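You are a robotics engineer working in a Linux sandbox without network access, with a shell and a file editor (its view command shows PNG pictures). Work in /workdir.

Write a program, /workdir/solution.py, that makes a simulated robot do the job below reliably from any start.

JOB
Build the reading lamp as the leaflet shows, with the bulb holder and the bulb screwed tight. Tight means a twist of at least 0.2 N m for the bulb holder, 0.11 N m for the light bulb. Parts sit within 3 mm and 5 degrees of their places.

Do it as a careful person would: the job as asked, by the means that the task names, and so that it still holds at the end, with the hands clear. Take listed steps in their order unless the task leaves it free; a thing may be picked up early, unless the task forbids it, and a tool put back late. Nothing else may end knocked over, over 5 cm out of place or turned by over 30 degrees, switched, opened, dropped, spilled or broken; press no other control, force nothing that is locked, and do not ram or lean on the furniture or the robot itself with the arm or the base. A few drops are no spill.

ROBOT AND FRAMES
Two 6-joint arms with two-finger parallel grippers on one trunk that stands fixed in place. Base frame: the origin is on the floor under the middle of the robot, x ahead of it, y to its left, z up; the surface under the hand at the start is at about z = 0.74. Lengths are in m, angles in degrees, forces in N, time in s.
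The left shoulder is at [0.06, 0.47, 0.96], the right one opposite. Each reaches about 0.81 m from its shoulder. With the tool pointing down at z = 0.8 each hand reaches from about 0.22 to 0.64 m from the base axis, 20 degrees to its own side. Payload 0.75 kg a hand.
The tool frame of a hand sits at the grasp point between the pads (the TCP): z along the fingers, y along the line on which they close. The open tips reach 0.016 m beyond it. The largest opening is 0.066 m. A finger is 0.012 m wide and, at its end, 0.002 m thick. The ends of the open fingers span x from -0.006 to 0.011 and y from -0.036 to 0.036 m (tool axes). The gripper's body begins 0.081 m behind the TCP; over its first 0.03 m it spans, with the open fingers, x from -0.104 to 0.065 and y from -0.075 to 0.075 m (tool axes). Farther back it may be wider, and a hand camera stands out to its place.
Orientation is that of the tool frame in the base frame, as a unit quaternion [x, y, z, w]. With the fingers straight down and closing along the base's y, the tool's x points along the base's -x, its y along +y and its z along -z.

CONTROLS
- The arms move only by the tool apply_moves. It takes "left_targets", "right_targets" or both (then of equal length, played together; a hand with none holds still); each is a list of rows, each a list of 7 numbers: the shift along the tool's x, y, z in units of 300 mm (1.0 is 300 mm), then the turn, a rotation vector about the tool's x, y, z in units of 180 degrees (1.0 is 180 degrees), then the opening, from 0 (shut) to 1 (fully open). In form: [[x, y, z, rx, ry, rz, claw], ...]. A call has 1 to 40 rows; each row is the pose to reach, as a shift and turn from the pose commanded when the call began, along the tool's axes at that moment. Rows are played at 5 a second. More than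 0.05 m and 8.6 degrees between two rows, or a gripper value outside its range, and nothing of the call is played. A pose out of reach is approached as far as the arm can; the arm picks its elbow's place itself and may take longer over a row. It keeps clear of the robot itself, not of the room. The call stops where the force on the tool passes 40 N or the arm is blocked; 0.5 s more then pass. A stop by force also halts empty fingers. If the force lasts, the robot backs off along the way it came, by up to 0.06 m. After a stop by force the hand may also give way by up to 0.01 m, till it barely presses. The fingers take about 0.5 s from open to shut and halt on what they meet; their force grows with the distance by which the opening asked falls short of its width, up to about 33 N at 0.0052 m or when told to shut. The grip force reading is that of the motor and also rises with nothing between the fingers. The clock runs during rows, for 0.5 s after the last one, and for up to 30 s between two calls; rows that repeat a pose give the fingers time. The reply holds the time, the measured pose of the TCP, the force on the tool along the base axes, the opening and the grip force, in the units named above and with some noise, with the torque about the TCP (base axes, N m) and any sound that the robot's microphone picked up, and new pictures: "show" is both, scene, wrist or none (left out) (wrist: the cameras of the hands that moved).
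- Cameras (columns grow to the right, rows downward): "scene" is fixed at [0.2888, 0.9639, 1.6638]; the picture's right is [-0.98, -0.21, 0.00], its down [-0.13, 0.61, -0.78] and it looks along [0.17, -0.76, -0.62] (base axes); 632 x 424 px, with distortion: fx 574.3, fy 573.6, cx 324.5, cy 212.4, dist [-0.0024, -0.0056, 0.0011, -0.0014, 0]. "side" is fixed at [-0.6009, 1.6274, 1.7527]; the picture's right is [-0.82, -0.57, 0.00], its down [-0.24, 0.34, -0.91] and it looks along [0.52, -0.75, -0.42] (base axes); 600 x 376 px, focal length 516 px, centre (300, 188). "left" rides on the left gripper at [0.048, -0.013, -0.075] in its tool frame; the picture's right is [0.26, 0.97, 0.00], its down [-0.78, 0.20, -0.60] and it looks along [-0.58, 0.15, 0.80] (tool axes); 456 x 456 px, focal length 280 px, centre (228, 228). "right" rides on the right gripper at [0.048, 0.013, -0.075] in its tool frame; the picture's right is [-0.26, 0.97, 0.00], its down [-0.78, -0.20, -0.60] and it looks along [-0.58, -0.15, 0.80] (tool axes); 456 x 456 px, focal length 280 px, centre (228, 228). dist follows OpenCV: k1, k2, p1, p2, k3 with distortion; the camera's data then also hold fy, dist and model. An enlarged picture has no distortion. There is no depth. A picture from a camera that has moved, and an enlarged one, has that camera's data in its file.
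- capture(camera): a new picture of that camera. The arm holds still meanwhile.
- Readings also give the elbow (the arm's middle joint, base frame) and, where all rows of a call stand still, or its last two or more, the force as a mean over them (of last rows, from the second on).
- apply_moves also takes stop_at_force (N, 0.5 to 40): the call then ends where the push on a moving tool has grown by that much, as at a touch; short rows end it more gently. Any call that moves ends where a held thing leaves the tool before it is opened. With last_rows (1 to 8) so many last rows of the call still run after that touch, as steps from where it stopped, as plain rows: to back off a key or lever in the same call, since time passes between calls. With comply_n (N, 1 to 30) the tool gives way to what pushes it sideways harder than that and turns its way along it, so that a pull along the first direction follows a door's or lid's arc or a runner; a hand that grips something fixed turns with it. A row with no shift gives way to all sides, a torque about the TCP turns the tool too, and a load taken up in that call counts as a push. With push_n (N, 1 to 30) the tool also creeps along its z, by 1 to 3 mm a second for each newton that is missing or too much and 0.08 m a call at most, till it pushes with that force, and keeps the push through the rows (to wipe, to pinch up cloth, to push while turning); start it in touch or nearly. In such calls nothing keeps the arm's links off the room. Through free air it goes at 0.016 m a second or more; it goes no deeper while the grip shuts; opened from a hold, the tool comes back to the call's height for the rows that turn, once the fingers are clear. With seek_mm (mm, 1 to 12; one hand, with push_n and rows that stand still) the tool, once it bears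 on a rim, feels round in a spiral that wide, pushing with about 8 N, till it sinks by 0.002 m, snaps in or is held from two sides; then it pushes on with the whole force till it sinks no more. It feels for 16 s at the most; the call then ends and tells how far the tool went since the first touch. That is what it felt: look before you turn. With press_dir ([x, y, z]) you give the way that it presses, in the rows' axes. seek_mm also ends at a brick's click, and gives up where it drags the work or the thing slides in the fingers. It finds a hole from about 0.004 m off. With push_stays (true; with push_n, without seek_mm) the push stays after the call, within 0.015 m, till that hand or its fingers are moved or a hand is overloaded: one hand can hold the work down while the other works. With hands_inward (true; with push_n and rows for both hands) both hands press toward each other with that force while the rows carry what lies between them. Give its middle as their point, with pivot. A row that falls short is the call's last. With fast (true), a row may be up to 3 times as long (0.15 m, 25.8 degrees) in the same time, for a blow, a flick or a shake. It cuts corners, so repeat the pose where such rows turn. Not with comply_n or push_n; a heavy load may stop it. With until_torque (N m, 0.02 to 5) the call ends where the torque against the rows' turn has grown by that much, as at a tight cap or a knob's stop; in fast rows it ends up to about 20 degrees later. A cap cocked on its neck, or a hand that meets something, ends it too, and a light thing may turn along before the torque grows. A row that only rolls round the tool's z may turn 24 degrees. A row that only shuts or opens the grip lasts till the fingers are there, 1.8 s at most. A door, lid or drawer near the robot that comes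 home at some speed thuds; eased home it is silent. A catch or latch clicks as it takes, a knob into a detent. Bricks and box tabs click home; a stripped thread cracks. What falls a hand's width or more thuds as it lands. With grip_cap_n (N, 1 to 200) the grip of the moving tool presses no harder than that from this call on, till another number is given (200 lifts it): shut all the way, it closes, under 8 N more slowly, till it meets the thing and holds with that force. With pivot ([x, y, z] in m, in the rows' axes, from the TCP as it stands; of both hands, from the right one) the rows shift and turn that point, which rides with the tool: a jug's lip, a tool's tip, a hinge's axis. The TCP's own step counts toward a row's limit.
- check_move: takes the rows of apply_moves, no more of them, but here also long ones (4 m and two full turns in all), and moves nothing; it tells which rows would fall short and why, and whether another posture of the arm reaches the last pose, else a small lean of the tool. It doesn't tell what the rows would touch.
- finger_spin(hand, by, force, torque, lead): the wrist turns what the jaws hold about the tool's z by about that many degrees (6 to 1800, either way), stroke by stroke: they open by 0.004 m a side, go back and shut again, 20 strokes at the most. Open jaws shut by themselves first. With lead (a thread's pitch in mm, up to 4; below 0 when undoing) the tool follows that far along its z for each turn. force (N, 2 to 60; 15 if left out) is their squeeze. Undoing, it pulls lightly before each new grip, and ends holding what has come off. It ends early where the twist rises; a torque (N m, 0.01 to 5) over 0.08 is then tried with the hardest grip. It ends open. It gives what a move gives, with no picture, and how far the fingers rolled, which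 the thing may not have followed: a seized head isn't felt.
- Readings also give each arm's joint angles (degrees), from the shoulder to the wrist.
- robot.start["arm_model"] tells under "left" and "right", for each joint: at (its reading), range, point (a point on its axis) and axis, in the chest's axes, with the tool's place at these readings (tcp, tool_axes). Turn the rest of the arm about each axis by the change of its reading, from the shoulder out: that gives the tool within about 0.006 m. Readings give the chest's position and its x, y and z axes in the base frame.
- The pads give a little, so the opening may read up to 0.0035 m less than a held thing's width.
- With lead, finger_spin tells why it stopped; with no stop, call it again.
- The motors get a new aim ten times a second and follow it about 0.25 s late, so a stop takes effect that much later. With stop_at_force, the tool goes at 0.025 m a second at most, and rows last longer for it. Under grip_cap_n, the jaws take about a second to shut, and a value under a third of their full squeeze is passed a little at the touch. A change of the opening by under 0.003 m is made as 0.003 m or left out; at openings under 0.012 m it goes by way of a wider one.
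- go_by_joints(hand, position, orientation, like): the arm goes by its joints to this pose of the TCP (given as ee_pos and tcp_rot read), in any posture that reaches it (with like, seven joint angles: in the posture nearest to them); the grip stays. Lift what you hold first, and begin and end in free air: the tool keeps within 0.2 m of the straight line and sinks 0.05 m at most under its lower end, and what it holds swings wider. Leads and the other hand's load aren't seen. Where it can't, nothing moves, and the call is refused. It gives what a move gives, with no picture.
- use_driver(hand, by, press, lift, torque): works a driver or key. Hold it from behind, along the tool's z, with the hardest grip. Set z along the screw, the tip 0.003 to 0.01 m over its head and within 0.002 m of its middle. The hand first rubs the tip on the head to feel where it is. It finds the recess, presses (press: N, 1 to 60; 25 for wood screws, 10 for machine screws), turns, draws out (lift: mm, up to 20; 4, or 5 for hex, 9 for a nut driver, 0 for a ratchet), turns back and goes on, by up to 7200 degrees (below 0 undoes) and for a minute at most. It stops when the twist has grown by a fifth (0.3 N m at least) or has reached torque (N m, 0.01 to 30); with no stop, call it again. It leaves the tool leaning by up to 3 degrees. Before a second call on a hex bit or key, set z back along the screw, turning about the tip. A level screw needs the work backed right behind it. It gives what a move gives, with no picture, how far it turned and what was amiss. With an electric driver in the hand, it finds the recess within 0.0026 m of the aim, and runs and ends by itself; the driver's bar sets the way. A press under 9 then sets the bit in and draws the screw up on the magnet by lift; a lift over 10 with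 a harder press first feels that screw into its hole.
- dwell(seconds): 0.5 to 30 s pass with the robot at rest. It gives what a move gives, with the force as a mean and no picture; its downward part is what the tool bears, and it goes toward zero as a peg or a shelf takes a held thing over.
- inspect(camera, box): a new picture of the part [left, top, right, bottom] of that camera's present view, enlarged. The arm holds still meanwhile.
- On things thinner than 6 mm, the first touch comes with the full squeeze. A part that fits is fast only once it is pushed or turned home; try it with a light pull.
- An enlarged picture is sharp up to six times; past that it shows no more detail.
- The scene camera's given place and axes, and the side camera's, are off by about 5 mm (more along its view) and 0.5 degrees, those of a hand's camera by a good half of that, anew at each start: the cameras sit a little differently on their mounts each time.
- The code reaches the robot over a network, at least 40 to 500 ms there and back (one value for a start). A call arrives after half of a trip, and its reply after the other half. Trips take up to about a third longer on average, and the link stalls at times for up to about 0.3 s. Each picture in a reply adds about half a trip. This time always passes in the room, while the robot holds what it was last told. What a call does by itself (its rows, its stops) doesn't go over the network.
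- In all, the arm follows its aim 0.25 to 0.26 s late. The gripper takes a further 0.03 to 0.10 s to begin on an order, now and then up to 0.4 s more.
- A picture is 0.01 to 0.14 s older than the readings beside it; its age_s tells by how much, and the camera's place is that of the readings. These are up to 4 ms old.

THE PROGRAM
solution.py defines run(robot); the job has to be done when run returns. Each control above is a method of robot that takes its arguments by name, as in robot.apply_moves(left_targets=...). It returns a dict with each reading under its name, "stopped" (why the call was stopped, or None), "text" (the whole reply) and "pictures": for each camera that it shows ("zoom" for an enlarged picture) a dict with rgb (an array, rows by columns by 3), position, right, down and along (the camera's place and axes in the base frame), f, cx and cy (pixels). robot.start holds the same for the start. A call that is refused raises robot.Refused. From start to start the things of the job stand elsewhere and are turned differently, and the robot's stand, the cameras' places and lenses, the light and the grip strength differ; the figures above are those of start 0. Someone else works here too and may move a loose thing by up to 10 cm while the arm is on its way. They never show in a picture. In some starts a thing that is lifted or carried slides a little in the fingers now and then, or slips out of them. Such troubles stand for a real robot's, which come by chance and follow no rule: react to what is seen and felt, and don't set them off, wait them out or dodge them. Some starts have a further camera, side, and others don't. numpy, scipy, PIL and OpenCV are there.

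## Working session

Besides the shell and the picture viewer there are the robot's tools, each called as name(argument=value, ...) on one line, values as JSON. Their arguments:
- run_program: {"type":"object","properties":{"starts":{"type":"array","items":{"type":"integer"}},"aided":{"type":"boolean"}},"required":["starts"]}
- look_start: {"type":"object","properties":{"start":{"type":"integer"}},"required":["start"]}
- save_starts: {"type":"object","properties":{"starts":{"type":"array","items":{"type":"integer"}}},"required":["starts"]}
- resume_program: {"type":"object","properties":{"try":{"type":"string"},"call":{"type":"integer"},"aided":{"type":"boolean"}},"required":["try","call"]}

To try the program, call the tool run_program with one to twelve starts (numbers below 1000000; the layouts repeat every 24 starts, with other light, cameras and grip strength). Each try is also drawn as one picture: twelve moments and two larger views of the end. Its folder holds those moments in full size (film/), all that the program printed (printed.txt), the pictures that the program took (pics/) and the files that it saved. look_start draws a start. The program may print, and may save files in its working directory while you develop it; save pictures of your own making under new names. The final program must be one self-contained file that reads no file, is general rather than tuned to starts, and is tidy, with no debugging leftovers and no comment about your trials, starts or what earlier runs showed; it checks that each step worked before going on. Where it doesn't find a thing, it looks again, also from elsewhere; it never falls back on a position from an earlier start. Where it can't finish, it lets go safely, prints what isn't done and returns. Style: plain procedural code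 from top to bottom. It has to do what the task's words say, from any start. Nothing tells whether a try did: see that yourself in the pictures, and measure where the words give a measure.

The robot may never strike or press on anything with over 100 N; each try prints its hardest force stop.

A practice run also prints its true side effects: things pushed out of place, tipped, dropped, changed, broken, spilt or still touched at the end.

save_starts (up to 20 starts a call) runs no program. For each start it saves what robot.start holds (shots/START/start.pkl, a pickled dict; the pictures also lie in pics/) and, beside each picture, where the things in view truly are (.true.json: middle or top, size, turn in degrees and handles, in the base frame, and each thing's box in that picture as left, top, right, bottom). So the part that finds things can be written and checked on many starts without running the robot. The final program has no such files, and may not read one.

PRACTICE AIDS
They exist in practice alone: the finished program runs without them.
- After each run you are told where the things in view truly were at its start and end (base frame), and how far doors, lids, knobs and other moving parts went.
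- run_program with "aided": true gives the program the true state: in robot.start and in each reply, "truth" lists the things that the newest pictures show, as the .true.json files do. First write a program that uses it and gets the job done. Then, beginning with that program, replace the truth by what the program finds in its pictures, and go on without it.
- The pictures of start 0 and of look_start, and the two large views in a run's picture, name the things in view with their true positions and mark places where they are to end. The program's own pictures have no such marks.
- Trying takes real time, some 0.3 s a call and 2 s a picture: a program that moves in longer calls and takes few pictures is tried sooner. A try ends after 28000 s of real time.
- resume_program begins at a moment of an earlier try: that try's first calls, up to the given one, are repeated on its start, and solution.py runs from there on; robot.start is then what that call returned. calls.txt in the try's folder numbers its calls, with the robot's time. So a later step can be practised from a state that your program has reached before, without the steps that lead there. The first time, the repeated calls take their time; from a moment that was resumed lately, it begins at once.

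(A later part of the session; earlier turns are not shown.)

```bash
cd /workdir && cat src/00_head.py src/10_kin.py src/20_motion.py src/30_vision.py
```

```text
"""Build the reading lamp of the leaflet.

The arms first calibrate themselves by looking at the parts from several postures. The right hand then
slides the foot to where both hands reach it from above. Part by part, a hand finds the part, picks it
up, measures how it lies in the fingers, and sets it on the lamp; holder and bulb are screwed tight.
"""
import math
from collections import Counter

import cv2
import numpy as np
from scipy.linalg import block_diag
from scipy.spatial import ConvexHull
from scipy.spatial.transform import Rotation

MM = 0.001
UP = np.array([0.0, 0.0, 1.0])
TABLE = 0.74
TRAY = TABLE + 6 * MM
HANDS = ("left", "right")
FULL_OPEN = 0.066
ERRORS = 15  # of an arm: joint offsets (6), the camera's shift and turn (6), the gripper's shift (3)
KINDS = {"left": ["collar", "ball", "ring", "drum", "ring", "cone"], "right": ["dish", "holder", "bulb", "sleeve", "shade"]}

# The leaflet's order, and the height of each part's underside above the table (mm).
STEPS = [("collar", 30), ("ball", 42.1), ("ring", 78.3), ("drum", 88.4), ("ring", 112.6), ("cone", 122.8), ("dish", 151),
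         ("holder", 155), ("bulb", 175.5), ("sleeve", 155), ("shade", 223)]

# Half sections (radius, height in mm) of the round parts, anticlockwise from the underside.
BORE = 5.5
SECTION = {
    "rod": [(0, 30), (5, 30), (5, 155), (4, 156), (4, 166), (3, 167), (0, 167)],
    "collar": [(BORE, 0), (26, 0), (26, 8), (21, 10), (14, 11.5), (BORE, 12)],
    "ball": [(BORE, 0)] + [(22 * math.cos(a), 18 + 22 * math.sin(a)) for a in np.linspace(-0.958, 0.958, 9)] + [(BORE, 36)],
    "ring": [(BORE, 0), (16, 0), (17, 1), (17, 9), (16, 10), (BORE, 10)],
    "drum": [(BORE, 0), (20.5, 0), (22, 1.5), (22, 22.5), (20.5, 24), (BORE, 24)],
    "cone": [(BORE, 0), (21, 0), (21, 11), (12, 28), (BORE, 28)],
    "dish": [(BORE, 0), (29.5, 0), (29.5, 14), (26.5, 14), (26.5, 4), (BORE, 4)],
    "holder": [(0, 0), (12.6, 0), (13, 33), (12, 34), (8.3, 34), (7.3, 33), (7.3, 14), (0, 14)],
    "bulb": [(0, 0), (6.8, 0), (6.8, 14), (9, 14), (12.2, 25), (15.4, 34), (16, 41), (15, 48), (11, 55), (5.4, 58.8), (0, 59)],
    "sleeve": [(22, 0), (25, 0), (25, 96), (22, 96)],
    "shade": [(0, 0), (66, 0), (64.5, 2.5), (62.4, 7), (60.4, 10.5), (54.4, 15.8), (49.1, 20.5), (41.9, 24), (33, 27.3), (22, 29.3),
              (5, 31), (5, 39), (10, 40.7), (10, 54), (7, 57), (0, 57)],
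    "slab": [(0, 0), (60, 0), (60, 30), (0, 30)],  # square, not round
}

# The tilt at which a part leans on a tray's rim, and those at which parts lie when they have fallen over (degrees).
LEANING = 20
FALLEN = {"ball": (50, 70, 90), "drum": (90,), "cone": (90, 118), "holder": (90,), "bulb": (78, 102), "sleeve": (90,)}

# A finger in the tool's axes (x, y behind the pad's tip, z in mm): its corners, and the edges that its camera sees.
FINGER = [(-1.3, 0, 16.4), (8.4, 0, 16.4), (-1.3, 1.9, 16.4), (8.4, 1.9, 16.4),
          (-26.4, 6.9, -53.6), (22.4, 6.9, -53.6), (-26.4, 33, -53.6), (22.4, 33, -53.6)]
FINGER_EDGES = [(0, 4, 0.03, 0.5), (0, 1, 0.15, 0.85), (3, 7, 0.03, 0.3)]  # corners, and the stretch between them

# Materials, and their colours as ranges of log(red/green), log(green/blue) and log(green), less those of the table.
MATERIAL = {"collar": "brass", "ring": "brass", "dish": "brass", "ball": "cherry", "cone": "cherry", "drum": "pale",
            "rod": "steel", "slab": "pale", "sleeve": "pale", "bulb": "pale", "holder": "black", "shade": "green"}
COLOUR = {"brass": [[(-0.1, 0.35), (0.35, 1.6), (-1.8, 1)], [(-0.2, 0.2), (-0.2, 1), (0.58, 2)]],
          "cherry": [[(0.2, 0.7), (-0.1, 0.5), (-2.6, -0.6)]], "pale": [[(-0.05, 0.06), (-0.1, 0.1), (-1.2, 0.5)]],
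          "steel": [[(-0.15, 0.02), (-0.25, 0.02), (-1.6, 0.5)]], "black": [[(-0.2, 0.05), (-0.3, 0.05), (-4, -1.4)]],
          "green": [[(-1, -0.3), (-0.05, 0.45), (-2.2, -0.3)]]}

# The work area, and the pillar and the wall beside it, each by its least and greatest x and y.
WORK_AREA = np.array([[0.17, -0.66], [0.8, 0.5]])
WALLS = np.array([[[0.62, 0.45], [2, 2]], [[-2, -2], [2, -0.72]]])

state = {}


# ---------------------------------------------------------------- kinematics

def unit(v):
    return np.asarray(v, float) / np.linalg.norm(v)


def turned(rotvec):
    return cv2.Rodrigues(np.asarray(rotvec, float))[0]


def turn_of(R):
    return Rotation.from_matrix(R).as_rotvec()


def attitude(azimuth, tilt, roll=0.0):
    """Tool axes with the fingers leaning from straight down toward an azimuth (degrees)."""
    return Rotation.from_euler("ZYZ", [azimuth, 180 - tilt, roll], degrees=True).as_matrix()


def load_arm(start, hand):
    model, real = start["arm_model"][hand], [0, 1, 3, 4, 5, 6]
    chest = np.array(start["chest position"])
    tcp = np.array(model["tcp"]) + chest
    axes = Rotation.from_matrix(np.array(model["tool_axes"]).T).as_matrix()
    camera = start["pictures"][hand]
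    return {
        "real": real, "at": np.radians(model["at"])[real], "range": np.radians(model["range"])[real],
        "axis": [unit(model["axis"][j]) for j in real], "point": np.array(model["point"])[real] + chest,
        "tcp": tcp, "axes": axes,
        "camera_at": axes.T @ (camera["position"] - tcp), "camera_axes": axes.T @ camera_axes(camera),
        "lens": (camera["rgb"].shape[0], camera["f"]), "tint": np.zeros(3, np.float32),
        "errors": np.zeros(ERRORS), "mount": (np.zeros(6), np.eye(6) * 1e5), "opening": 1.0, "command": None,
        "held": None, "taken_at": None, "moments": [],
    }


def camera_axes(picture):
    return Rotation.from_matrix(np.array([picture["right"], picture["down"], picture["along"]]).T).as_matrix()


def chain(hand, q):
    """Tool position and axes, joint axes and joint points at the joint angles q."""
    arm = state[hand]
    R, shift, axes, points = np.eye(3), np.zeros(3), [], []
    for axis, point, angle in zip(arm["axis"], arm["point"], q - arm["at"]):
        axes.append(R @ axis)
        points.append(R @ point + shift)
        R = R @ turned(axis * angle)
        shift = points[-1] - R @ point
    return R @ arm["tcp"] + shift, R @ arm["axes"], np.array(axes), np.array(points)


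def solve_joints(hand, p, R, q):
    """Joint angles near q that put the tool at p, R."""
    q = np.array(q, float)
    for _ in range(80):
        at, axes_now, axes, points = chain(hand, q)
        miss = np.r_[p - at, turn_of(R @ axes_now.T)]
        if np.abs(miss).max() < 1e-6:
            break
        J = np.vstack([np.cross(axes, at - points).T, axes.T])
        step = np.linalg.solve(J.T @ J + 1e-6 * np.eye(6), J.T @ miss)
        q += step * min(1.0, 0.3 / np.abs(step).max())
    return q


def true_tool(hand, q, errors=None):
    """Where the tool really is when the joints read q."""
    errors = state[hand]["errors"] if errors is None else errors
    p, R = chain(hand, q + errors[:6])[:2]
    return p + R @ errors[12:], R


def true_joints(hand, p, R, q):
    """The joint readings near q at which the tool really is at p, R."""
    errors = state[hand]["errors"]
    return solve_joints(hand, p - R @ errors[12:], R, q + errors[:6]) - errors[:6]


def true_camera(hand, q, errors=None):
    arm = state[hand]
    errors = arm["errors"] if errors is None else errors
    p, R = true_tool(hand, q, errors)
    return p + R @ (arm["camera_at"] + errors[6:9]), R @ turned(errors[9:12]) @ arm["camera_axes"]


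# ---------------------------------------------------------------- moving

class Trouble(Exception):
    """A step that cannot be finished as planned."""


# Half width of each joint's friction band (the shoulder's grows with its load), and the joints' stiffness (N m/rad).
FRICTION = np.radians([0.17, 1.2, 0.42, 0.15, 0.22, 0.2])
STIFFNESS = np.array([140, 190, 210, 30, 40, 14])


def call(name, **arguments):
    try:
        reply = getattr(state["robot"], name)(**arguments)
    except state["robot"].Refused as refusal:
        raise Trouble(f"the robot refused a move ({refusal})") from None
    state["reading"].update({key: value for key, value in reply.items() if key != "pictures"})
    return reply


def joints(hand):
    """The joint angles as read, refined by the finer reading of the tool's pose."""
    reading = state["reading"]
    coarse = np.radians(reading[hand + "_joint angles"])[state[hand]["real"]]
    R = Rotation.from_quat(reading[hand + "_tcp_rot"]).as_matrix()
    return solve_joints(hand, np.array(reading[hand + "_ee_pos"]), R, coarse)


def tool(hand):
    return true_tool(hand, joints(hand))


def opening(hand):
    return state["reading"][hand + "_gripper_width"]


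def bearing(hand, p):
    """The azimuth of p as seen from the hand's shoulder."""
    away = np.asarray(p) - state[hand]["point"][1]
    return math.degrees(math.atan2(away[1], away[0]))


def heading(azimuth):
    return np.array([math.cos(math.radians(azimuth)), math.sin(math.radians(azimuth)), 0])


def posture(hand, p, R):
    """Joint readings that put the tool at p, R with the elbow up, or None if that is out of easy reach."""
    arm = state[hand]
    wrist = p - 0.2 * R[:, 2]
    if np.linalg.norm(wrist - arm["point"][1]) > 0.594:
        return None
    for pitch in (70, -30):
        q = np.radians([bearing(hand, wrist) * arm["axis"][0][2], 20, 85, 0, pitch, 0])
        _, R0, axes, _ = chain(hand, q)
        q[5] = turn_of(R @ R0.T) @ axes[5]
        q = (true_joints(hand, p, R, q) + np.pi) % (2 * np.pi) - np.pi
        inside = (q > arm["range"][:, 0] + 0.07).all() and (q < arm["range"][:, 1] - 0.07).all()
        if inside and abs(q[3]) < np.radians(100) and np.linalg.norm(true_tool(hand, q)[0] - p) < MM:
            return q
    return None


def sag_and_friction(hand, q):
    """What to add to the command against gravity, and against friction in the way of motion."""
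    p, R, axes, points = chain(hand, q)
    weights = [((points[1] + points[2]) / 2, 7.8), ((points[2] + points[4]) / 2, 7.8), (p - 0.13 * R[:, 2], 8.8)]
    shoulder, elbow = (sum(np.cross(at - points[j], -weight * UP) @ axes[j] for at, weight in weights[j - 1:]) for j in (1, 2))
    return -np.radians([0, 0.19 * shoulder, 0.09 * elbow, 0, 0, 0]), FRICTION * [1, 0.45 + 0.07 * abs(shoulder), 1, 1, 1, 1]


def holding_at(hand, q, push=0.0):
    """The joint command that keeps the arm at q, pressing down with a force (N)."""
    p, _, axes, points = chain(hand, q)
    return q + sag_and_friction(hand, q)[0] - np.cross(axes, p - points) @ UP * push / STIFFNESS


def heed(hand, reply):
    """After a stop, or where a move falls short, the robot holds the hand where it is."""
    if reply["stopped"] or "out of reach" in reply["text"]:
        state[hand]["command"] = chain(hand, holding_at(hand, joints(hand)))[:2]
        raise Trouble(f"the {hand} arm {reply['stopped'] or 'fell short'}")


def play(hand, commands):
    """Send joint commands as rows, and keep track of the commanded pose."""
    arm = state[hand]
    for first in range(0, len(commands), 40):
        p0, R0 = arm["command"]
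        poses = [chain(hand, q)[:2] for q in commands[first:first + 40]]
        rows = [np.r_[R0.T @ (p - p0) / 0.3, turn_of(R0.T @ R) / np.pi, arm["opening"]].tolist() for p, R in poses]
        reply = call("apply_moves", **{hand + "_targets": rows})
        arm["command"] = poses[-1]
        heed(hand, reply)


def swing_to(hand, q):
    """Go through free air by the joints; this also makes the commanded pose known exactly."""
    p, R = chain(hand, holding_at(hand, q))[:2]
    reply = call("go_by_joints", hand=hand, position=p.tolist(), orientation=Rotation.from_matrix(R).as_quat().tolist(),
                 like=np.insert(np.degrees(q), 2, 0).tolist())
    state[hand]["command"] = p, R
    heed(hand, reply)


def glide(hand, p, R=None, step=0.012):
    """Go along a straight line, leading each moving joint by its friction and easing off at the end."""
    path = [joints(hand)]
    p0, R0 = true_tool(hand, path[0])
    turn = np.zeros(3) if R is None else turn_of(R @ R0.T)
    count = math.ceil(1.57 * max(np.linalg.norm(p - p0) / step, np.degrees(np.linalg.norm(turn)) / 4.5)) + 1
    for share in 0.5 - 0.5 * np.cos(np.pi * np.arange(1, count + 1) / count):
        path.append(true_joints(hand, p0 + (p - p0) * share, turned(turn * share) @ R0, path[-1]))
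    commands = []
    for i in range(1, count + 1):
        sag, friction = sag_and_friction(hand, path[i])
        way = np.clip((path[min(count, i + 2)] - path[max(0, i - 3)]) / np.radians(0.06), -1, 1)
        commands.append(path[i] + sag + friction * way)
    play(hand, commands + commands[-1:] * 2 + [path[-1] + sag])


def settle(hand, p, R, across=0.5 * MM, along=1.2 * MM, tries=6):
    """Glide to p, R until the hand is there within the given distances, sideways and in height."""
    for _ in range(tries):
        miss = tool(hand)[0] - p
        if math.hypot(miss[0], miss[1]) < across and abs(miss[2]) < along and np.linalg.norm(turn_of(R @ tool(hand)[1].T)) < 0.02:
            return
        glide(hand, p, R)


def turn_about(hand, q, pivot, axis, degrees, lead=0.0, push=0.0):
    """Turn the hand from q about a line, going along it by the lead for each turn; gives the new q."""
    p, R = true_tool(hand, q)
    commands = []
    for share in np.linspace(0, degrees / 360, math.ceil(abs(degrees) / 8) + 1):
        turn = turned(axis * share * 2 * np.pi)
        q = true_joints(hand, pivot + turn @ (p - pivot) + axis * lead * share, turn @ R, q)
        commands.append(holding_at(hand, q, push))
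    play(hand, commands)
    return q


def set_opening(hand, width, force=200):
    arm = state[hand]
    arm["opening"] = float(np.clip(width / FULL_OPEN, 0, 1))
    heed(hand, call("apply_moves", grip_cap_n=force, **{hand + "_targets": [[0, 0, 0, 0, 0, 0, arm["opening"]]] * 3}))


# ---------------------------------------------------------------- outlines in pictures

def make_view(hand, picture, reading):
    """A hand camera's picture together with the joint angles and the opening at which it was taken."""
    arm = state[hand]
    R = camera_axes(picture) @ arm["camera_axes"].T
    guess = np.radians(reading[hand + "_joint angles"])[arm["real"]]
    view = {"hand": hand, "q": solve_joints(hand, picture["position"] - R @ arm["camera_at"], R, guess),
            "opening": reading[hand + "_gripper_width"], "f": picture["f"],
            "centre": np.array([picture["cx"], picture["cy"]]) - 0.5,
            "image": cv2.GaussianBlur(np.asarray(picture["rgb"], np.float32), (0, 0), 0.8)}
    return placed_view(view)


def placed_view(view):
    view["eye"], view["axes"] = true_camera(view["hand"], view["q"])
    view["tool"] = true_tool(view["hand"], view["q"])
    view["fingers"] = [ConvexHull(finger_corners(side, view["opening"], 1.2 * MM)).equations for side in (1, -1)]
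    return view


def project(view, points):
    local = (points - view["eye"]) @ view["axes"]
    return view["centre"] + view["f"] * local[..., :2] / np.maximum(local[..., 2:], 1e-3)


def sample(image, pixels):
    flat = pixels.reshape(-1, pixels.shape[-2], 2).astype(np.float32)
    values = cv2.remap(image, flat[..., 0], flat[..., 1], cv2.INTER_LINEAR, borderMode=cv2.BORDER_REPLICATE)
    return values.reshape(pixels.shape[:-1] + image.shape[2:])


def in_frame(view, pixels, margin=3):
    rows, columns = view["image"].shape[:2]
    return (pixels > margin).all(-1) & (pixels < [columns - 1 - margin, rows - 1 - margin]).all(-1)


def thing(kind, p, R=None):
    """A part with the middle of its underside at p."""
    return {"kind": kind, "p": np.array(p, float), "R": np.eye(3) if R is None else R}


def without(parts, part):
    return [other for other in parts if other is not part]


def section(kind):
    return np.array(SECTION[kind], float) * MM


def radius(kind):
    return section(kind)[:, 0].max()


def height(kind):
    return section(kind)[:, 1].max()


def round_outline(kind, eye, spacing):
    """Points and tangents (in the part's axes) of the silhouette and the sharp rims seen from the eye."""
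    corners = section(kind)
    sides = np.roll(corners, -1, 0) - corners
    normals = np.c_[sides[:, 1], -sides[:, 0]] / np.linalg.norm(sides, axis=1)[:, None]
    away, bearing = math.hypot(eye[0], eye[1]) + 1e-9, math.atan2(eye[1], eye[0])
    points, tangents = [], []
    for i, (r, z) in enumerate(corners):
        before, after = normals[i - 1], normals[i]
        if r > 0:
            angle = np.linspace(0, 2 * np.pi, max(16, int(2 * np.pi * r / spacing)), endpoint=False)
            faces = [n[0] * (away * np.cos(angle) - r) + n[1] * (eye[2] - z) > 0 for n in (before, after)]
            convex = before[0] * after[1] - before[1] * after[0] > 0
            seen = ((faces[0] != faces[1]) & convex) | (faces[0] & faces[1] & (before @ after < 0.75))
            c, s = np.cos(angle[seen] + bearing), np.sin(angle[seen] + bearing)
            points.append(np.c_[r * c, r * s, np.full(len(c), z)])
            tangents.append(np.c_[-s, c, 0 * c])
        grazing = (r * after[0] - after[1] * (eye[2] - z)) / (after[0] * away) if after[0] > 0.05 else 2
        if abs(grazing) < 1:
            count = int(np.linalg.norm(sides[i]) / spacing + 0.7)
            line = corners[i] + (np.arange(count)[:, None] + 0.5) / max(count, 1) * sides[i]
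            for angle in (bearing + math.acos(grazing), bearing - math.acos(grazing)):
                c, s = math.cos(angle), math.sin(angle)
                points.append(np.c_[line[:, 0] * c, line[:, 0] * s, line[:, 1]])
                tangents.append(np.tile(unit([sides[i][0] * c, sides[i][0] * s, sides[i][1]]), (count, 1)))
    return np.vstack(points), np.vstack(tangents)


def slab_outline(eye, spacing):
    half, top = radius("slab"), height("slab")
    run = np.arange(-half + spacing, half - spacing / 2, spacing)[:, None]
    points, tangents = [], []
    for out in np.array([[1, 0, 0], [0, 1, 0], [-1, 0, 0], [0, -1, 0]], float):
        along = np.cross(UP, out)
        for z in (top, 0) if eye @ out > half else (top,):
            points.append(out * half + UP * z + run * along)
            tangents.append(np.tile(along, (len(run), 1)))
    return np.vstack(points), np.vstack(tangents)


def hidden_by_part(part, points, eye):
    """Which of the points the part hides from the eye."""
    kind = part["kind"]
    if kind not in state["solids"]:
        solid = np.zeros((900, 460), np.uint8)
        cv2.fillPoly(solid, [np.round(section(kind) / MM * 5 * 16).astype(np.int32) + [0, 16 * 5]], 1, shift=4)
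        state["solids"][kind] = cv2.erode(solid, np.ones((3, 3), np.uint8)) > 0
    start = (points - part["p"]) @ part["R"]
    ray = (eye - points) @ part["R"]
    ray /= np.linalg.norm(ray, axis=1)[:, None]
    wide = section(kind)[:, 0].max()
    flat = np.maximum((ray[:, :2] ** 2).sum(1), 1e-6)
    nearest = -(start[:, :2] * ray[:, :2]).sum(1) / flat
    half = wide / np.sqrt(flat)
    near, far = np.maximum(nearest - half, 0.8 * MM), np.clip(nearest + half, 0.8 * MM, 0.4)
    close = np.linalg.norm(start[:, :2] + nearest[:, None] * ray[:, :2], axis=1) < wide
    steps = near[close, None] + np.maximum(far - near, 0)[close, None] * np.linspace(0, 1, 60)
    local = start[close, None] + steps[..., None] * ray[close, None]
    row = np.clip(local[..., 2] / MM * 5 + 5.5, 0, 899).astype(int)
    column = np.clip(np.hypot(local[..., 0], local[..., 1]) / MM * 5 + 0.5, 0, 459).astype(int)
    close[close] = state["solids"][kind][row, column].any(1)
    return close


def finger_corners(side, opening, grow=0.0):
    corners = np.array(FINGER, float) * MM
    corners += grow * np.sign(corners - corners[:4].mean(0) + [0, 0, 1 * MM])
    return (corners + [0, opening / 2, 0]) * [1, side, 1]


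def hidden_by_fingers(view, points):
    hidden = np.zeros(len(points), bool)
    p, R = view["tool"]
    eye, local = (view["eye"] - p) @ R, (points - p) @ R
    for planes in view["fingers"]:
        a = planes[:, :3] @ eye + planes[:, 3]
        b = local @ planes[:, :3].T + planes[:, 3]
        cross = a / np.where(np.abs(a - b) < 1e-12, 1e-12, a - b)
        hidden |= np.where(b < a, cross, 0).max(1) < np.where(b > a, cross, 1).min(1)
    return hidden


def outline(parts, view, others=(), spacing=None):
    """The visible outline of the parts: points in the base frame, their pixels and the normals there."""
    points, tangents = [], []
    for part in parts:
        eye = (view["eye"] - part["p"]) @ part["R"]
        gap = spacing or max(0.6 * MM, radius(part["kind"]) / 25, 2 * np.linalg.norm(eye) / view["f"])
        local, along = slab_outline(eye, gap) if part["kind"] == "slab" else round_outline(part["kind"], eye, gap)
        points.append(part["p"] + local @ part["R"].T)
        tangents.append(along @ part["R"].T)
    points, tangents = np.vstack(points), np.vstack(tangents)
    for part in list(parts) + list(others):
        keep = ~hidden_by_part(part, points, view["eye"])
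        points, tangents = points[keep], tangents[keep]
    pixels = project(view, points)
    along = project(view, points + 1e-4 * tangents) - pixels
    normals = along[:, ::-1] * [1, -1] / (np.linalg.norm(along, axis=1)[:, None] + 1e-12)
    visible = in_frame(view, pixels) & ~hidden_by_fingers(view, points)
    return points, pixels, normals, visible


def find_edges(view, pixels, normals, reach):
    """For each outline point, how far along its normal the best edge lies, and how clear it is (0 to 1)."""
    step = max(0.5, reach / 16)
    offsets = np.arange(-round(reach / step) - 2, round(reach / step) + 3) * step
    line = pixels[:, None] + offsets[None, :, None] * normals[:, None]
    across = normals[:, None, ::-1] * [1, -1]
    colours = sum(sample(view["image"], line + k * across) for k in (-1.2, 0, 1.2)) / 3
    slope = (colours[:, 2:] - colours[:, :-2]) / (2 * step) / (colours.mean(1, keepdims=True) + 25)
    strength = np.linalg.norm(slope, axis=2)
    middle, offsets = strength[:, 1:-1], offsets[2:-2]
    peak = (middle >= strength[:, :-2]) & (middle > strength[:, 2:])
    clear = middle ** 2 / (middle ** 2 + 0.04 ** 2)
    best = (peak * clear * middle ** 0.25 * np.exp(-(offsets / reach) ** 2)).argmax(1)
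    rows = np.arange(len(pixels))
    a, b, c = (strength[rows, best + k] for k in (0, 1, 2))
    fine = np.clip((a - c) / np.minimum(2 * (a - 2 * b + c), -1e-9), -0.5, 0.5)
    return offsets[best] + fine * step, clear[rows, best] * peak[rows, best]


def moved(part, pivot, shift, rotvec):
    R = turned(rotvec)
    return thing(part["kind"], pivot + shift + R @ (part["p"] - pivot), R @ part["R"])


def middle_of(part):
    return part["p"] + part["R"][:, 2] * (section(part["kind"])[0, 1] + height(part["kind"])) / 2


def fit_outline(parts, views, spread, reaches, others=()):
    """Shift and turn the parts as one body till their outline lies on the edges in the views.

    spread: how far the body may be off (3 shifts, 3 turns); reaches: how far edges are sought (m), pass
    by pass. Gives the moved parts and the share of the outline that found an edge.
    """
    pivot, total, share = middle_of(parts[0]), np.zeros(6), 0.0
    for reach in reaches:
        J, miss, clear, scale = [], [], [], []
        for view in views:
            points, pixels, normals, visible = outline(parts, view, others)
            if visible.sum() < 8:
                continue
            points, pixels, normals = points[visible], pixels[visible], normals[visible]
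            per_m = view["f"] / np.median((points - view["eye"]) @ view["axes"][:, 2])
            span = max(reach * per_m, 1.5)
            offset, weight = find_edges(view, pixels, normals, span)
            pull = np.stack([((project(view, points + 1e-5 * e) - pixels) * normals).sum(1) for e in np.eye(3)], 1) / 1e-5
            J.append(np.c_[pull, np.cross(points - pivot, pull)])
            miss.append(offset)
            clear.append(weight)
            scale.append(np.full(len(offset), max(span / 4, 0.5)))
        if not J:
            return parts, 0.0
        J, miss, clear, scale = np.vstack(J), np.concatenate(miss), np.concatenate(clear), np.concatenate(scale)
        step = np.zeros(6)
        for soft in (4, 2, 1, 1, 1):
            w = clear / (1 + ((miss - J @ step) / (soft * scale)) ** 2) ** 2 / (2 * scale) ** 2
            step = np.linalg.solve((J.T * w) @ J + np.diag(1 / np.square(spread)), (J.T * w) @ miss - total / np.square(spread))
        share = float(np.mean(clear * (np.abs(miss - J @ step) < 1.6 * scale)))
        parts = [moved(part, pivot, step[:3], step[3:]) for part in parts]
        pivot, total = pivot + step[:3], total + step
    return parts, share
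```

```bash
cd /workdir && cat src/35_search.py src/40_calib.py src/45_travel.py
```

```text
# ---------------------------------------------------------------- taking pictures and searching them

def look(hand):
    reply = call("capture", camera=hand)
    return make_view(hand, reply["pictures"][hand], state["reading"])


def look_closely(hand, points):
    """An enlarged picture that takes in the points."""
    size, f = state[hand]["lens"]
    eye, axes = true_camera(hand, joints(hand))
    pixels = project({"eye": eye, "axes": axes, "f": f, "centre": np.full(2, size / 2)}, np.asarray(points))
    low, high = np.clip(pixels.min(0), 0, size), np.clip(pixels.max(0), 0, size)
    half = np.clip((high - low).max() / 2 + 4, size / 10, size / 2)
    middle = np.clip((low + high) / 2, half, size - half)
    reply = call("inspect", camera=hand, box=[int(round(x)) for x in np.r_[middle - half, middle + half]])
    return make_view(hand, reply["pictures"]["zoom"], state["reading"])


def around(part, margin):
    """Points on a cylinder that encloses the part with a margin."""
    r, angle = radius(part["kind"]) + margin, np.linspace(0, 2 * np.pi, 12, endpoint=False)
    local = [[r * math.cos(a), r * math.sin(a), z] for a in angle for z in (-margin / 2, height(part["kind"]) + margin / 2)]
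    return part["p"] + np.array(local) @ part["R"].T


def edge_field(view, shrink):
    """Strength and doubled direction of the edges, other than the fingers', in the picture shrunk by a factor."""
    cache = view.setdefault("fields", {})
    if shrink not in cache:
        image = cv2.GaussianBlur(view["image"], (0, 0), 0.5 * shrink)
        level = cv2.GaussianBlur(image, (0, 0), 2 * shrink) + 25
        gx, gy = (cv2.Sobel(image, cv2.CV_32F, *way) * (shrink / 8) / level for way in ((1, 0), (0, 1)))
        power = (gx * gx + gy * gy).sum(2) + 0.05 ** 2
        field = np.dstack([(gx * gx - gy * gy).sum(2) / power, 2 * (gx * gy).sum(2) / power])
        for side in (1, -1):
            corners = view["tool"][0] + finger_corners(side, view["opening"], 1.2 * MM) @ view["tool"][1].T
            cv2.fillConvexPoly(field, cv2.convexHull(project(view, corners).astype(np.int32)), 0)
        cache[shrink] = cv2.GaussianBlur(field, (0, 0), 0.6 * shrink)
    return cache[shrink]


def hues(image):
    r, g, b = np.moveaxis(np.log(image + 3), -1, 0)
    return np.stack([r - g, g - b, g], -1)


def measure_tint(views):
    """The colour of the table in these pictures: the median of their brighter pixels."""
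    pixels = hues(np.concatenate([view["image"][::8, ::8].reshape(-1, 3) for view in views]))
    return np.median(pixels[pixels[:, 2] > np.percentile(pixels[:, 2], 60)], 0)


def colour_field(view, kind):
    """How well each pixel's colour suits the part's material (0 to 1)."""
    cache = view.setdefault("fields", {})
    material = MATERIAL[kind]
    if material not in cache:
        values = hues(view["image"]) - state[view["hand"]]["tint"]
        boxes = np.array(COLOUR[material], np.float32)
        beyond = [np.maximum(np.maximum(box[:, 0] - values, values - box[:, 1]), 0) for box in boxes]
        cache[material] = np.max([1 / (1 + ((gap / np.float32([0.04, 0.07, 0.12])) ** 2).sum(2)) for gap in beyond], 0)
    return cache[material]


def match(view, part, shifts, others=()):
    """How well the part, moved by each of the shifts, matches the picture's edges and colours, and how much of it shows."""
    kind = part["kind"]
    depth = (middle_of(part) - view["eye"]) @ view["axes"][:, 2]
    if depth < 0.04 or not in_frame(view, project(view, middle_of(part)), -30):
        return np.zeros(len(shifts)), 0.0
    spacing = max(radius(kind) / 7, 2 * MM)
    others = [other for other in others if np.linalg.norm((other["p"] - part["p"])[:2]) < 0.15]
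    points, pixels, normals, visible = outline([part], view, others, spacing)
    shown = visible.sum() / len(outline([part], view, (), spacing)[0] if others else points)
    if shown < 0.4:
        return np.zeros(len(shifts)), 0.0
    rim = ConvexHull(pixels).vertices
    low, high = points[rim].min(0), points[rim].max(0)
    middle = (low + high) / 2 if kind != "rod" else points[rim] * UP + part["p"] * (1 - UP)
    inside = np.vstack([(middle + (points[rim] - middle) * share)[visible[rim]] for share in (0.45, 0.8)])
    outside = (middle + (points[rim] - middle) * 1.3)[visible[rim]]
    if len(outside) < 3:
        return np.zeros(len(shifts)), 0.0
    field = edge_field(view, max(1, round(min(radius(kind), 30 * MM) * view["f"] / depth / 13)))
    doubled = np.c_[normals[:, 0] ** 2 - normals[:, 1] ** 2, 2 * normals[:, 0] * normals[:, 1]][visible]
    pixels = project(view, points[visible] + shifts[:, None])
    score = np.maximum(((sample(field, pixels) * doubled).sum(2) * in_frame(view, pixels)).mean(1), 0)
    score *= 0.15 + 0.85 * sample(colour_field(view, kind), project(view, inside + shifts[:, None])).mean(1)
    if MATERIAL[kind] in ("brass", "cherry", "green"):
        score *= 1 - 0.8 * sample(colour_field(view, kind), project(view, outside + shifts[:, None])).mean(1)
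    return score, shown


def best_match(views, body, half, others=()):
    """The best place for a body of parts within a square of this half width, and its mean score in the views."""
    pitch = min(max(radius(body[0]["kind"]) / 12, 1.8 * MM), 3 * MM)
    line = np.linspace(-half, half, 2 * math.ceil(half / pitch) + 1)
    shifts = np.stack(np.meshgrid(line, line, [0.0]), -1).reshape(-1, 3)
    matches = [match(view, part, shifts, without([*body, *others], part)) for view in views for part in body]
    scores = sum(score * shown for score, shown in matches) / max(sum(shown for _, shown in matches), 0.3 + 0.4 * len(matches))
    return float(scores.max()), [thing(part["kind"], part["p"] + shifts[scores.argmax()], part["R"]) for part in body]


def tiles_around(centre, within):
    """Middles and half width of squares that cover the work area within a distance of the centre."""
    tile = 0.05
    count = math.ceil(within / tile - 0.5)
    steps = [np.array([dx, dy, 0]) * tile for dx in range(-count, count + 1) for dy in range(-count, count + 1)]
    places = [centre + step for step in steps if np.linalg.norm(step) < within + tile * 0.71]
    return [p for p in places if (WORK_AREA[0] < p[:2]).all() and (p[:2] < WORK_AREA[1]).all()], min(tile / 2, within)


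def search(views, kind, centre, within, others=(), count=1, fallen=False):
    """The best places for a part within a distance of the centre, upright or also fallen over: a list of (score, part)."""
    places, half = tiles_around(centre, within)
    poses = [pose for p in places for pose in (resting_poses(kind, p)[::2] if fallen else [thing(kind, p)])]
    best = []
    for score, (part,) in sorted((best_match(views, [pose], half, others) for pose in poses), key=lambda entry: -entry[0]):
        if len(best) < count and score > 0 and not any(overlap(part, other) for other in [*others, *(entry[1] for entry in best)]):
            best.append((score, part))
    return best


def search_foot(view, centre, within):
    """The best place and turn for the foot with the lowest of the parts on it."""
    places, half = tiles_around(centre, within)
    matches = (best_match([view], [thing(kind, p + UP * seat, turned(UP * yaw)) for kind, seat in state["built"][:5]], half)
               for p in places for yaw in np.radians(np.arange(0, 90, 7.5)))
    return max(matches, key=lambda entry: entry[0])[1][0]


def overlap(part, other):
    return np.linalg.norm((middle_of(part) - middle_of(other))[:2]) < 0.75 * (radius(part["kind"]) + radius(other["kind"]))


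def resting(kind):
    """The height of a part's underside as it is laid out."""
    return TABLE if kind in ("rod", "slab") else TRAY + 4 * MM if kind == "bulb" else TRAY


def resting_poses(kind, p):
    """The ways in which a part may have come to rest over p: upright, or leaning or fallen over toward any side."""
    poses = [thing(kind, np.r_[p[:2], resting(kind)])]
    for tilt in (LEANING, *FALLEN.get(kind, ())):
        for azimuth in range(0, 360, 20):
            part = thing(kind, np.zeros(3), Rotation.from_euler("ZY", [azimuth, tilt], degrees=True).as_matrix())
            lowest = (section(kind) @ part["R"][2, [0, 2]]).min()
            poses.append(thing(kind, np.r_[p[:2] - middle_of(part)[:2], TRAY - 2 * MM - lowest], part["R"]))
    return poses


def upright(part):
    return part["R"][2, 2] > 0.999


def lying(part):
    return part["R"][2, 2] < 0.8


def identify(views, kinds, centre, within, known=()):
    """Find the parts of these kinds, the clearest first, and no two in one place."""
    candidates = [entry for kind in sorted(set(kinds)) for entry in search(views, kind, np.r_[centre[:2], resting(kind)], within, known, 4)]
    parts = []
    for score, part in sorted(candidates, key=lambda entry: -entry[0]):
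        wanted = [other["kind"] for other in parts].count(part["kind"]) < kinds.count(part["kind"])
        if score > 0.3 and wanted and not any(overlap(part, other) for other in parts):
            parts.append(part)
    return parts


# ---------------------------------------------------------------- calibration

def measure_mount(hand, views):
    """The camera's mounting error as told by the open fingers' edges, and its information matrix."""
    arm = state[hand]
    grey = np.median([view["image"].mean(2, keepdims=True) for view in views], 0)
    view = {"f": views[0]["f"], "centre": views[0]["centre"], "image": 60 * np.log(grey + 8)}
    points, ahead = [], []
    for side in (1, -1):
        corners = finger_corners(side, views[0]["opening"])
        for a, b, first, last in FINGER_EDGES:
            for line, lead in ((points, 0), (ahead, 0.01)):
                line.extend(corners[a] + (corners[b] - corners[a]) * (np.linspace(first, last, 16)[:, None] + lead))

    def pixels_at(mount, line):
        placed = {**view, "eye": arm["camera_at"] + mount[:3], "axes": turned(mount[3:]) @ arm["camera_axes"]}
        return project(placed, np.array(line))

    mount, spread = np.zeros(6), np.array([3 * MM, 3 * MM, 4 * MM, 0.005, 0.005, 0.005])
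    for reach in (24, 16, 10, 6, 3, 2, 2):
        pixels = pixels_at(mount, points)
        normals = (pixels_at(mount, ahead) - pixels)[:, ::-1] * [1, -1]
        normals /= np.linalg.norm(normals, axis=1)[:, None]
        miss, clear = find_edges(view, pixels, normals, reach)
        J = np.stack([((pixels_at(mount + 1e-6 * e, points) - pixels) * normals).sum(1) / 1e-6 for e in np.eye(6)], 1)
        w = (clear > 0.02) / (1 + (2 * miss / reach) ** 2) / max(reach / 2, 2) ** 2
        information = (J.T * w) @ J + np.diag(spread ** -2)
        mount += np.linalg.solve(information, (J.T * w) @ miss - mount / spread ** 2)
    return mount, information


def adjust():
    """Find the joint offsets, the cameras' mounts and the parts' places that best explain all sightings."""
    sightings, noise = state["sightings"], 0.0015
    views = {id(view): view for view, _, _ in sightings}
    parts = list({id(part): part for _, part, _ in sightings}.values())
    index = {id(part): i for i, part in enumerate(parts)}
    middles = np.array([middle_of(part) for part in parts])

    def misses(x):
        errors = dict(zip(HANDS, x[:2 * ERRORS].reshape(2, -1)))
        cameras = {key: true_camera(view["hand"], view["q"], errors[view["hand"]]) for key, view in views.items()}
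        places = middles + x[2 * ERRORS:].reshape(-1, 3)
        local = np.array([(places[index[id(part)]] - cameras[id(view)][0]) @ cameras[id(view)][1] for view, part, _ in sightings])
        return (local[:, :2] / local[:, 2:] - [ray for _, _, ray in sightings]) / noise

    x = np.r_[state["left"]["errors"], state["right"]["errors"], np.zeros(middles.size)]
    expected = np.concatenate([np.r_[np.zeros(6), state[hand]["mount"][0], np.zeros(3)] for hand in HANDS] + [np.zeros(middles.size)])
    offsets, gripper = np.diag(np.radians([2, 0.7, 0.7, 3, 2, 3]) ** -2), np.eye(3) / (1.2 * MM) ** 2
    prior = block_diag(*[block_diag(offsets, state[hand]["mount"][1], gripper) for hand in HANDS],
                       *[np.diag(np.array([0.1, 0.1, 0.5 * MM]) ** -2)] * len(parts))
    for soft in (30, 10, 4, 2, 1.5, 1.5):
        now = misses(x)
        J = np.stack([(misses(x + 1e-6 * e) - now).ravel() / 1e-6 for e in np.eye(len(x))], 1)
        w = np.repeat(1 / (1 + (now ** 2).sum(1) / soft ** 2), 2)
        x = x - np.linalg.solve((J.T * w) @ J + prior, (J.T * w) @ now.ravel() + prior @ (x - expected))
    for hand, errors in zip(HANDS, x[:2 * ERRORS].reshape(2, -1)):
        state[hand]["errors"] = errors
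    for part, shift in zip(parts, x[2 * ERRORS:].reshape(-1, 3)):
        part["p"][:2] += shift[:2]
    for view in views.values():
        placed_view(view)
    return np.linalg.norm(misses(x), axis=1) * noise


def sight(view, parts, others, reaches):
    """The direction in which the view shows the middle of the first of these parts, which are about there, or None."""
    points, _, _, visible = outline(parts, view, others)
    if len(points) < 20 or visible.mean() < 0.75:
        return None
    fitted, share = fit_outline(parts, [view], [0.01, 0.01, 0.01, 1e-5, 1e-5, 0.03], reaches, others)
    local = (middle_of(fitted[0]) - view["eye"]) @ view["axes"]
    return local[:2] / local[2] if share > 0.3 else None


def calibrate(hand, views, parts):
    """Calibrate an arm from views of the parts, and correct the parts' places."""
    arm, earlier = state[hand], [entry for entry in state["sightings"] if entry[0]["hand"] != hand]
    arm["mount"] = measure_mount(hand, views)
    arm["errors"][6:12] = arm["mount"][0]
    rough = [(view, part, sight(view, [found], [], (4 * MM, 2 * MM))) for view in map(placed_view, views) for part in parts
             for score, found in search([view], part["kind"], part["p"], 0.06) if score > 0.25]
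    state["sightings"] = earlier + [entry for entry in rough if entry[2] is not None]
    adjust()
    for reaches in ((4 * MM, 2 * MM, MM), (2 * MM, MM)):
        fine = [(view, part, sight(view, [part], without(parts, part), reaches)) for view in map(placed_view, views) for part in parts]
        state["sightings"] = earlier + [entry for entry in fine if entry[2] is not None]
        misses = adjust()[len(earlier):]
    if len(misses) < 12 or np.median(misses) > 0.004:
        raise Trouble(f"the {hand} arm's pictures do not agree with each other")
    note(hand, np.percentile(misses * 280, [50, 90]), np.degrees(arm["errors"][:6]).round(2), arm["errors"][6:], len(parts))


# ---------------------------------------------------------------- keeping clear

def lamp():
    """The parts of the lamp as it stands now."""
    foot = state["foot"]
    return [thing(kind, foot["p"] + foot["R"][:, 2] * seat, foot["R"]) for kind, seat in state["built"]] if foot else []


def steps_left():
    return STEPS[len(state["built"]) - 2:]


def unconfirmed():
    """The next part, in a list, if it is neither in a hand nor known to lie loose, and so may be on the lamp."""
    kinds = [kind for kind, _ in steps_left()]
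    at_large = Counter(kinds) - Counter(part["kind"] for part in state["loose"] + [state[hand]["held"] for hand in HANDS] if part)
    return [thing(kind, on_axis(seat * MM)) for kind, seat in steps_left()[:1] if state["foot"] and kind in at_large]


def obstacles():
    return state["loose"] + lamp() + unconfirmed()


def on_axis(level):
    return state["foot"]["p"] + state["foot"]["R"][:, 2] * level


def level_of(part):
    """The height of a part's underside along the lamp."""
    return (part["p"] - state["foot"]["p"]) @ state["foot"]["R"][:, 2]


def clearance(p, R, width, parts, held=None):
    """The least distance between the gripper at this pose, with what it holds, and the parts, the table or the walls."""
    fingers = [a + (b - a) * share for side in (1, -1) for corners in [finger_corners(side, width)]
               for a, b in zip(corners[:4], corners[4:]) for share in np.linspace(0, 1.35, 12)]
    body = [(x, y, -0.081) for x in np.linspace(-0.104, 0.065, 18) for y in np.linspace(-0.075, 0.075, 16)]
    body += [(x, y, -0.15) for x in (-0.14, -0.04, 0.065) for y in (-0.075, 0.075)]
    camera = [(x, y, -0.07) for x in (0.03, 0.05, 0.07) for y in (-0.03, -0.01, 0.01, 0.03)]
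    points = p + np.vstack([fingers, body, camera, around(held, 0) if held else np.zeros((0, 3))]) @ R.T
    least = min(points[:, 2].min() - TABLE, *(np.maximum(low - points[:, :2], points[:, :2] - high).max(1).min() for low, high in WALLS))
    for part in parts:
        local = (points - part["p"]) @ part["R"]
        aside = np.hypot(local[:, 0], local[:, 1]) - radius(part["kind"]) * (1.42 if part["kind"] == "slab" else 1)
        above = np.maximum(local[:, 2] - height(part["kind"]), -local[:, 2])
        least = min(least, (np.hypot(np.maximum(aside, 0), np.maximum(above, 0)) + np.minimum(np.maximum(aside, above), 0)).min())
    return least


def way_is_clear(hand, stops):
    """Whether the hand passes everything no closer than it begins or ends, when it goes through these postures."""
    parts = obstacles()
    room = [clearance(*true_tool(hand, a + (b - a) * share), opening(hand), parts, state[hand]["held"])
            for a, b in zip(stops, stops[1:]) for share in np.linspace(0, 1, 25)]
    return min(room) > min(0.03, 0.7 * room[0], 0.7 * room[-1])


def high_above(hand, q):
    """A posture well above everything, on the same bearing as q."""
    p, R = true_tool(hand, q)
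    shoulder = state[hand]["point"][1] * (1 - UP)
    for reach in (1, 0.9, 0.8, 0.7, 0.6):
        high = posture(hand, shoulder + (p * (1 - UP) - shoulder) * reach + UP * max(p[2], 1.12), R)
        if high is not None:
            return high
    return q


def travel(hand, end):
    """Go to a posture in free air, by way of higher ones where something is in the way."""
    start = joints(hand)
    over = [high_above(hand, start), high_above(hand, end)]
    for stops in ([end], [over[0], end], [over[1], end], [*over, end]):
        if way_is_clear(hand, [start, *stops]):
            for q in stops:
                swing_to(hand, q)
            call("dwell", seconds=0.5)  # pictures lag the readings, so let the arm come to rest
            return
    raise Trouble(f"the {hand} hand has no clear way")


def jump(hand, p, R):
    end = posture(hand, p, R)
    if end is None:
        raise Trouble(f"the {hand} hand cannot reach {np.round(p, 3)}")
    travel(hand, end)


def rise(hand, level):
    """Lift the tool to this height, drawing it toward the shoulder where it would be out of reach."""
    at, R = tool(hand)
    for pull in np.arange(0, 0.2, 0.02):
        high = at * (1 - UP) + UP * level - heading(bearing(hand, at)) * pull
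        if level > at[2] and posture(hand, high, R) is not None:
            return glide(hand, high, step=0.02)


def side_of(hand):
    return 1 if hand == "left" else -1


def park(hand):
    p = np.array([0.3, 0.38 * side_of(hand), 1.08])
    jump(hand, p, attitude(bearing(hand, p), 10))
```

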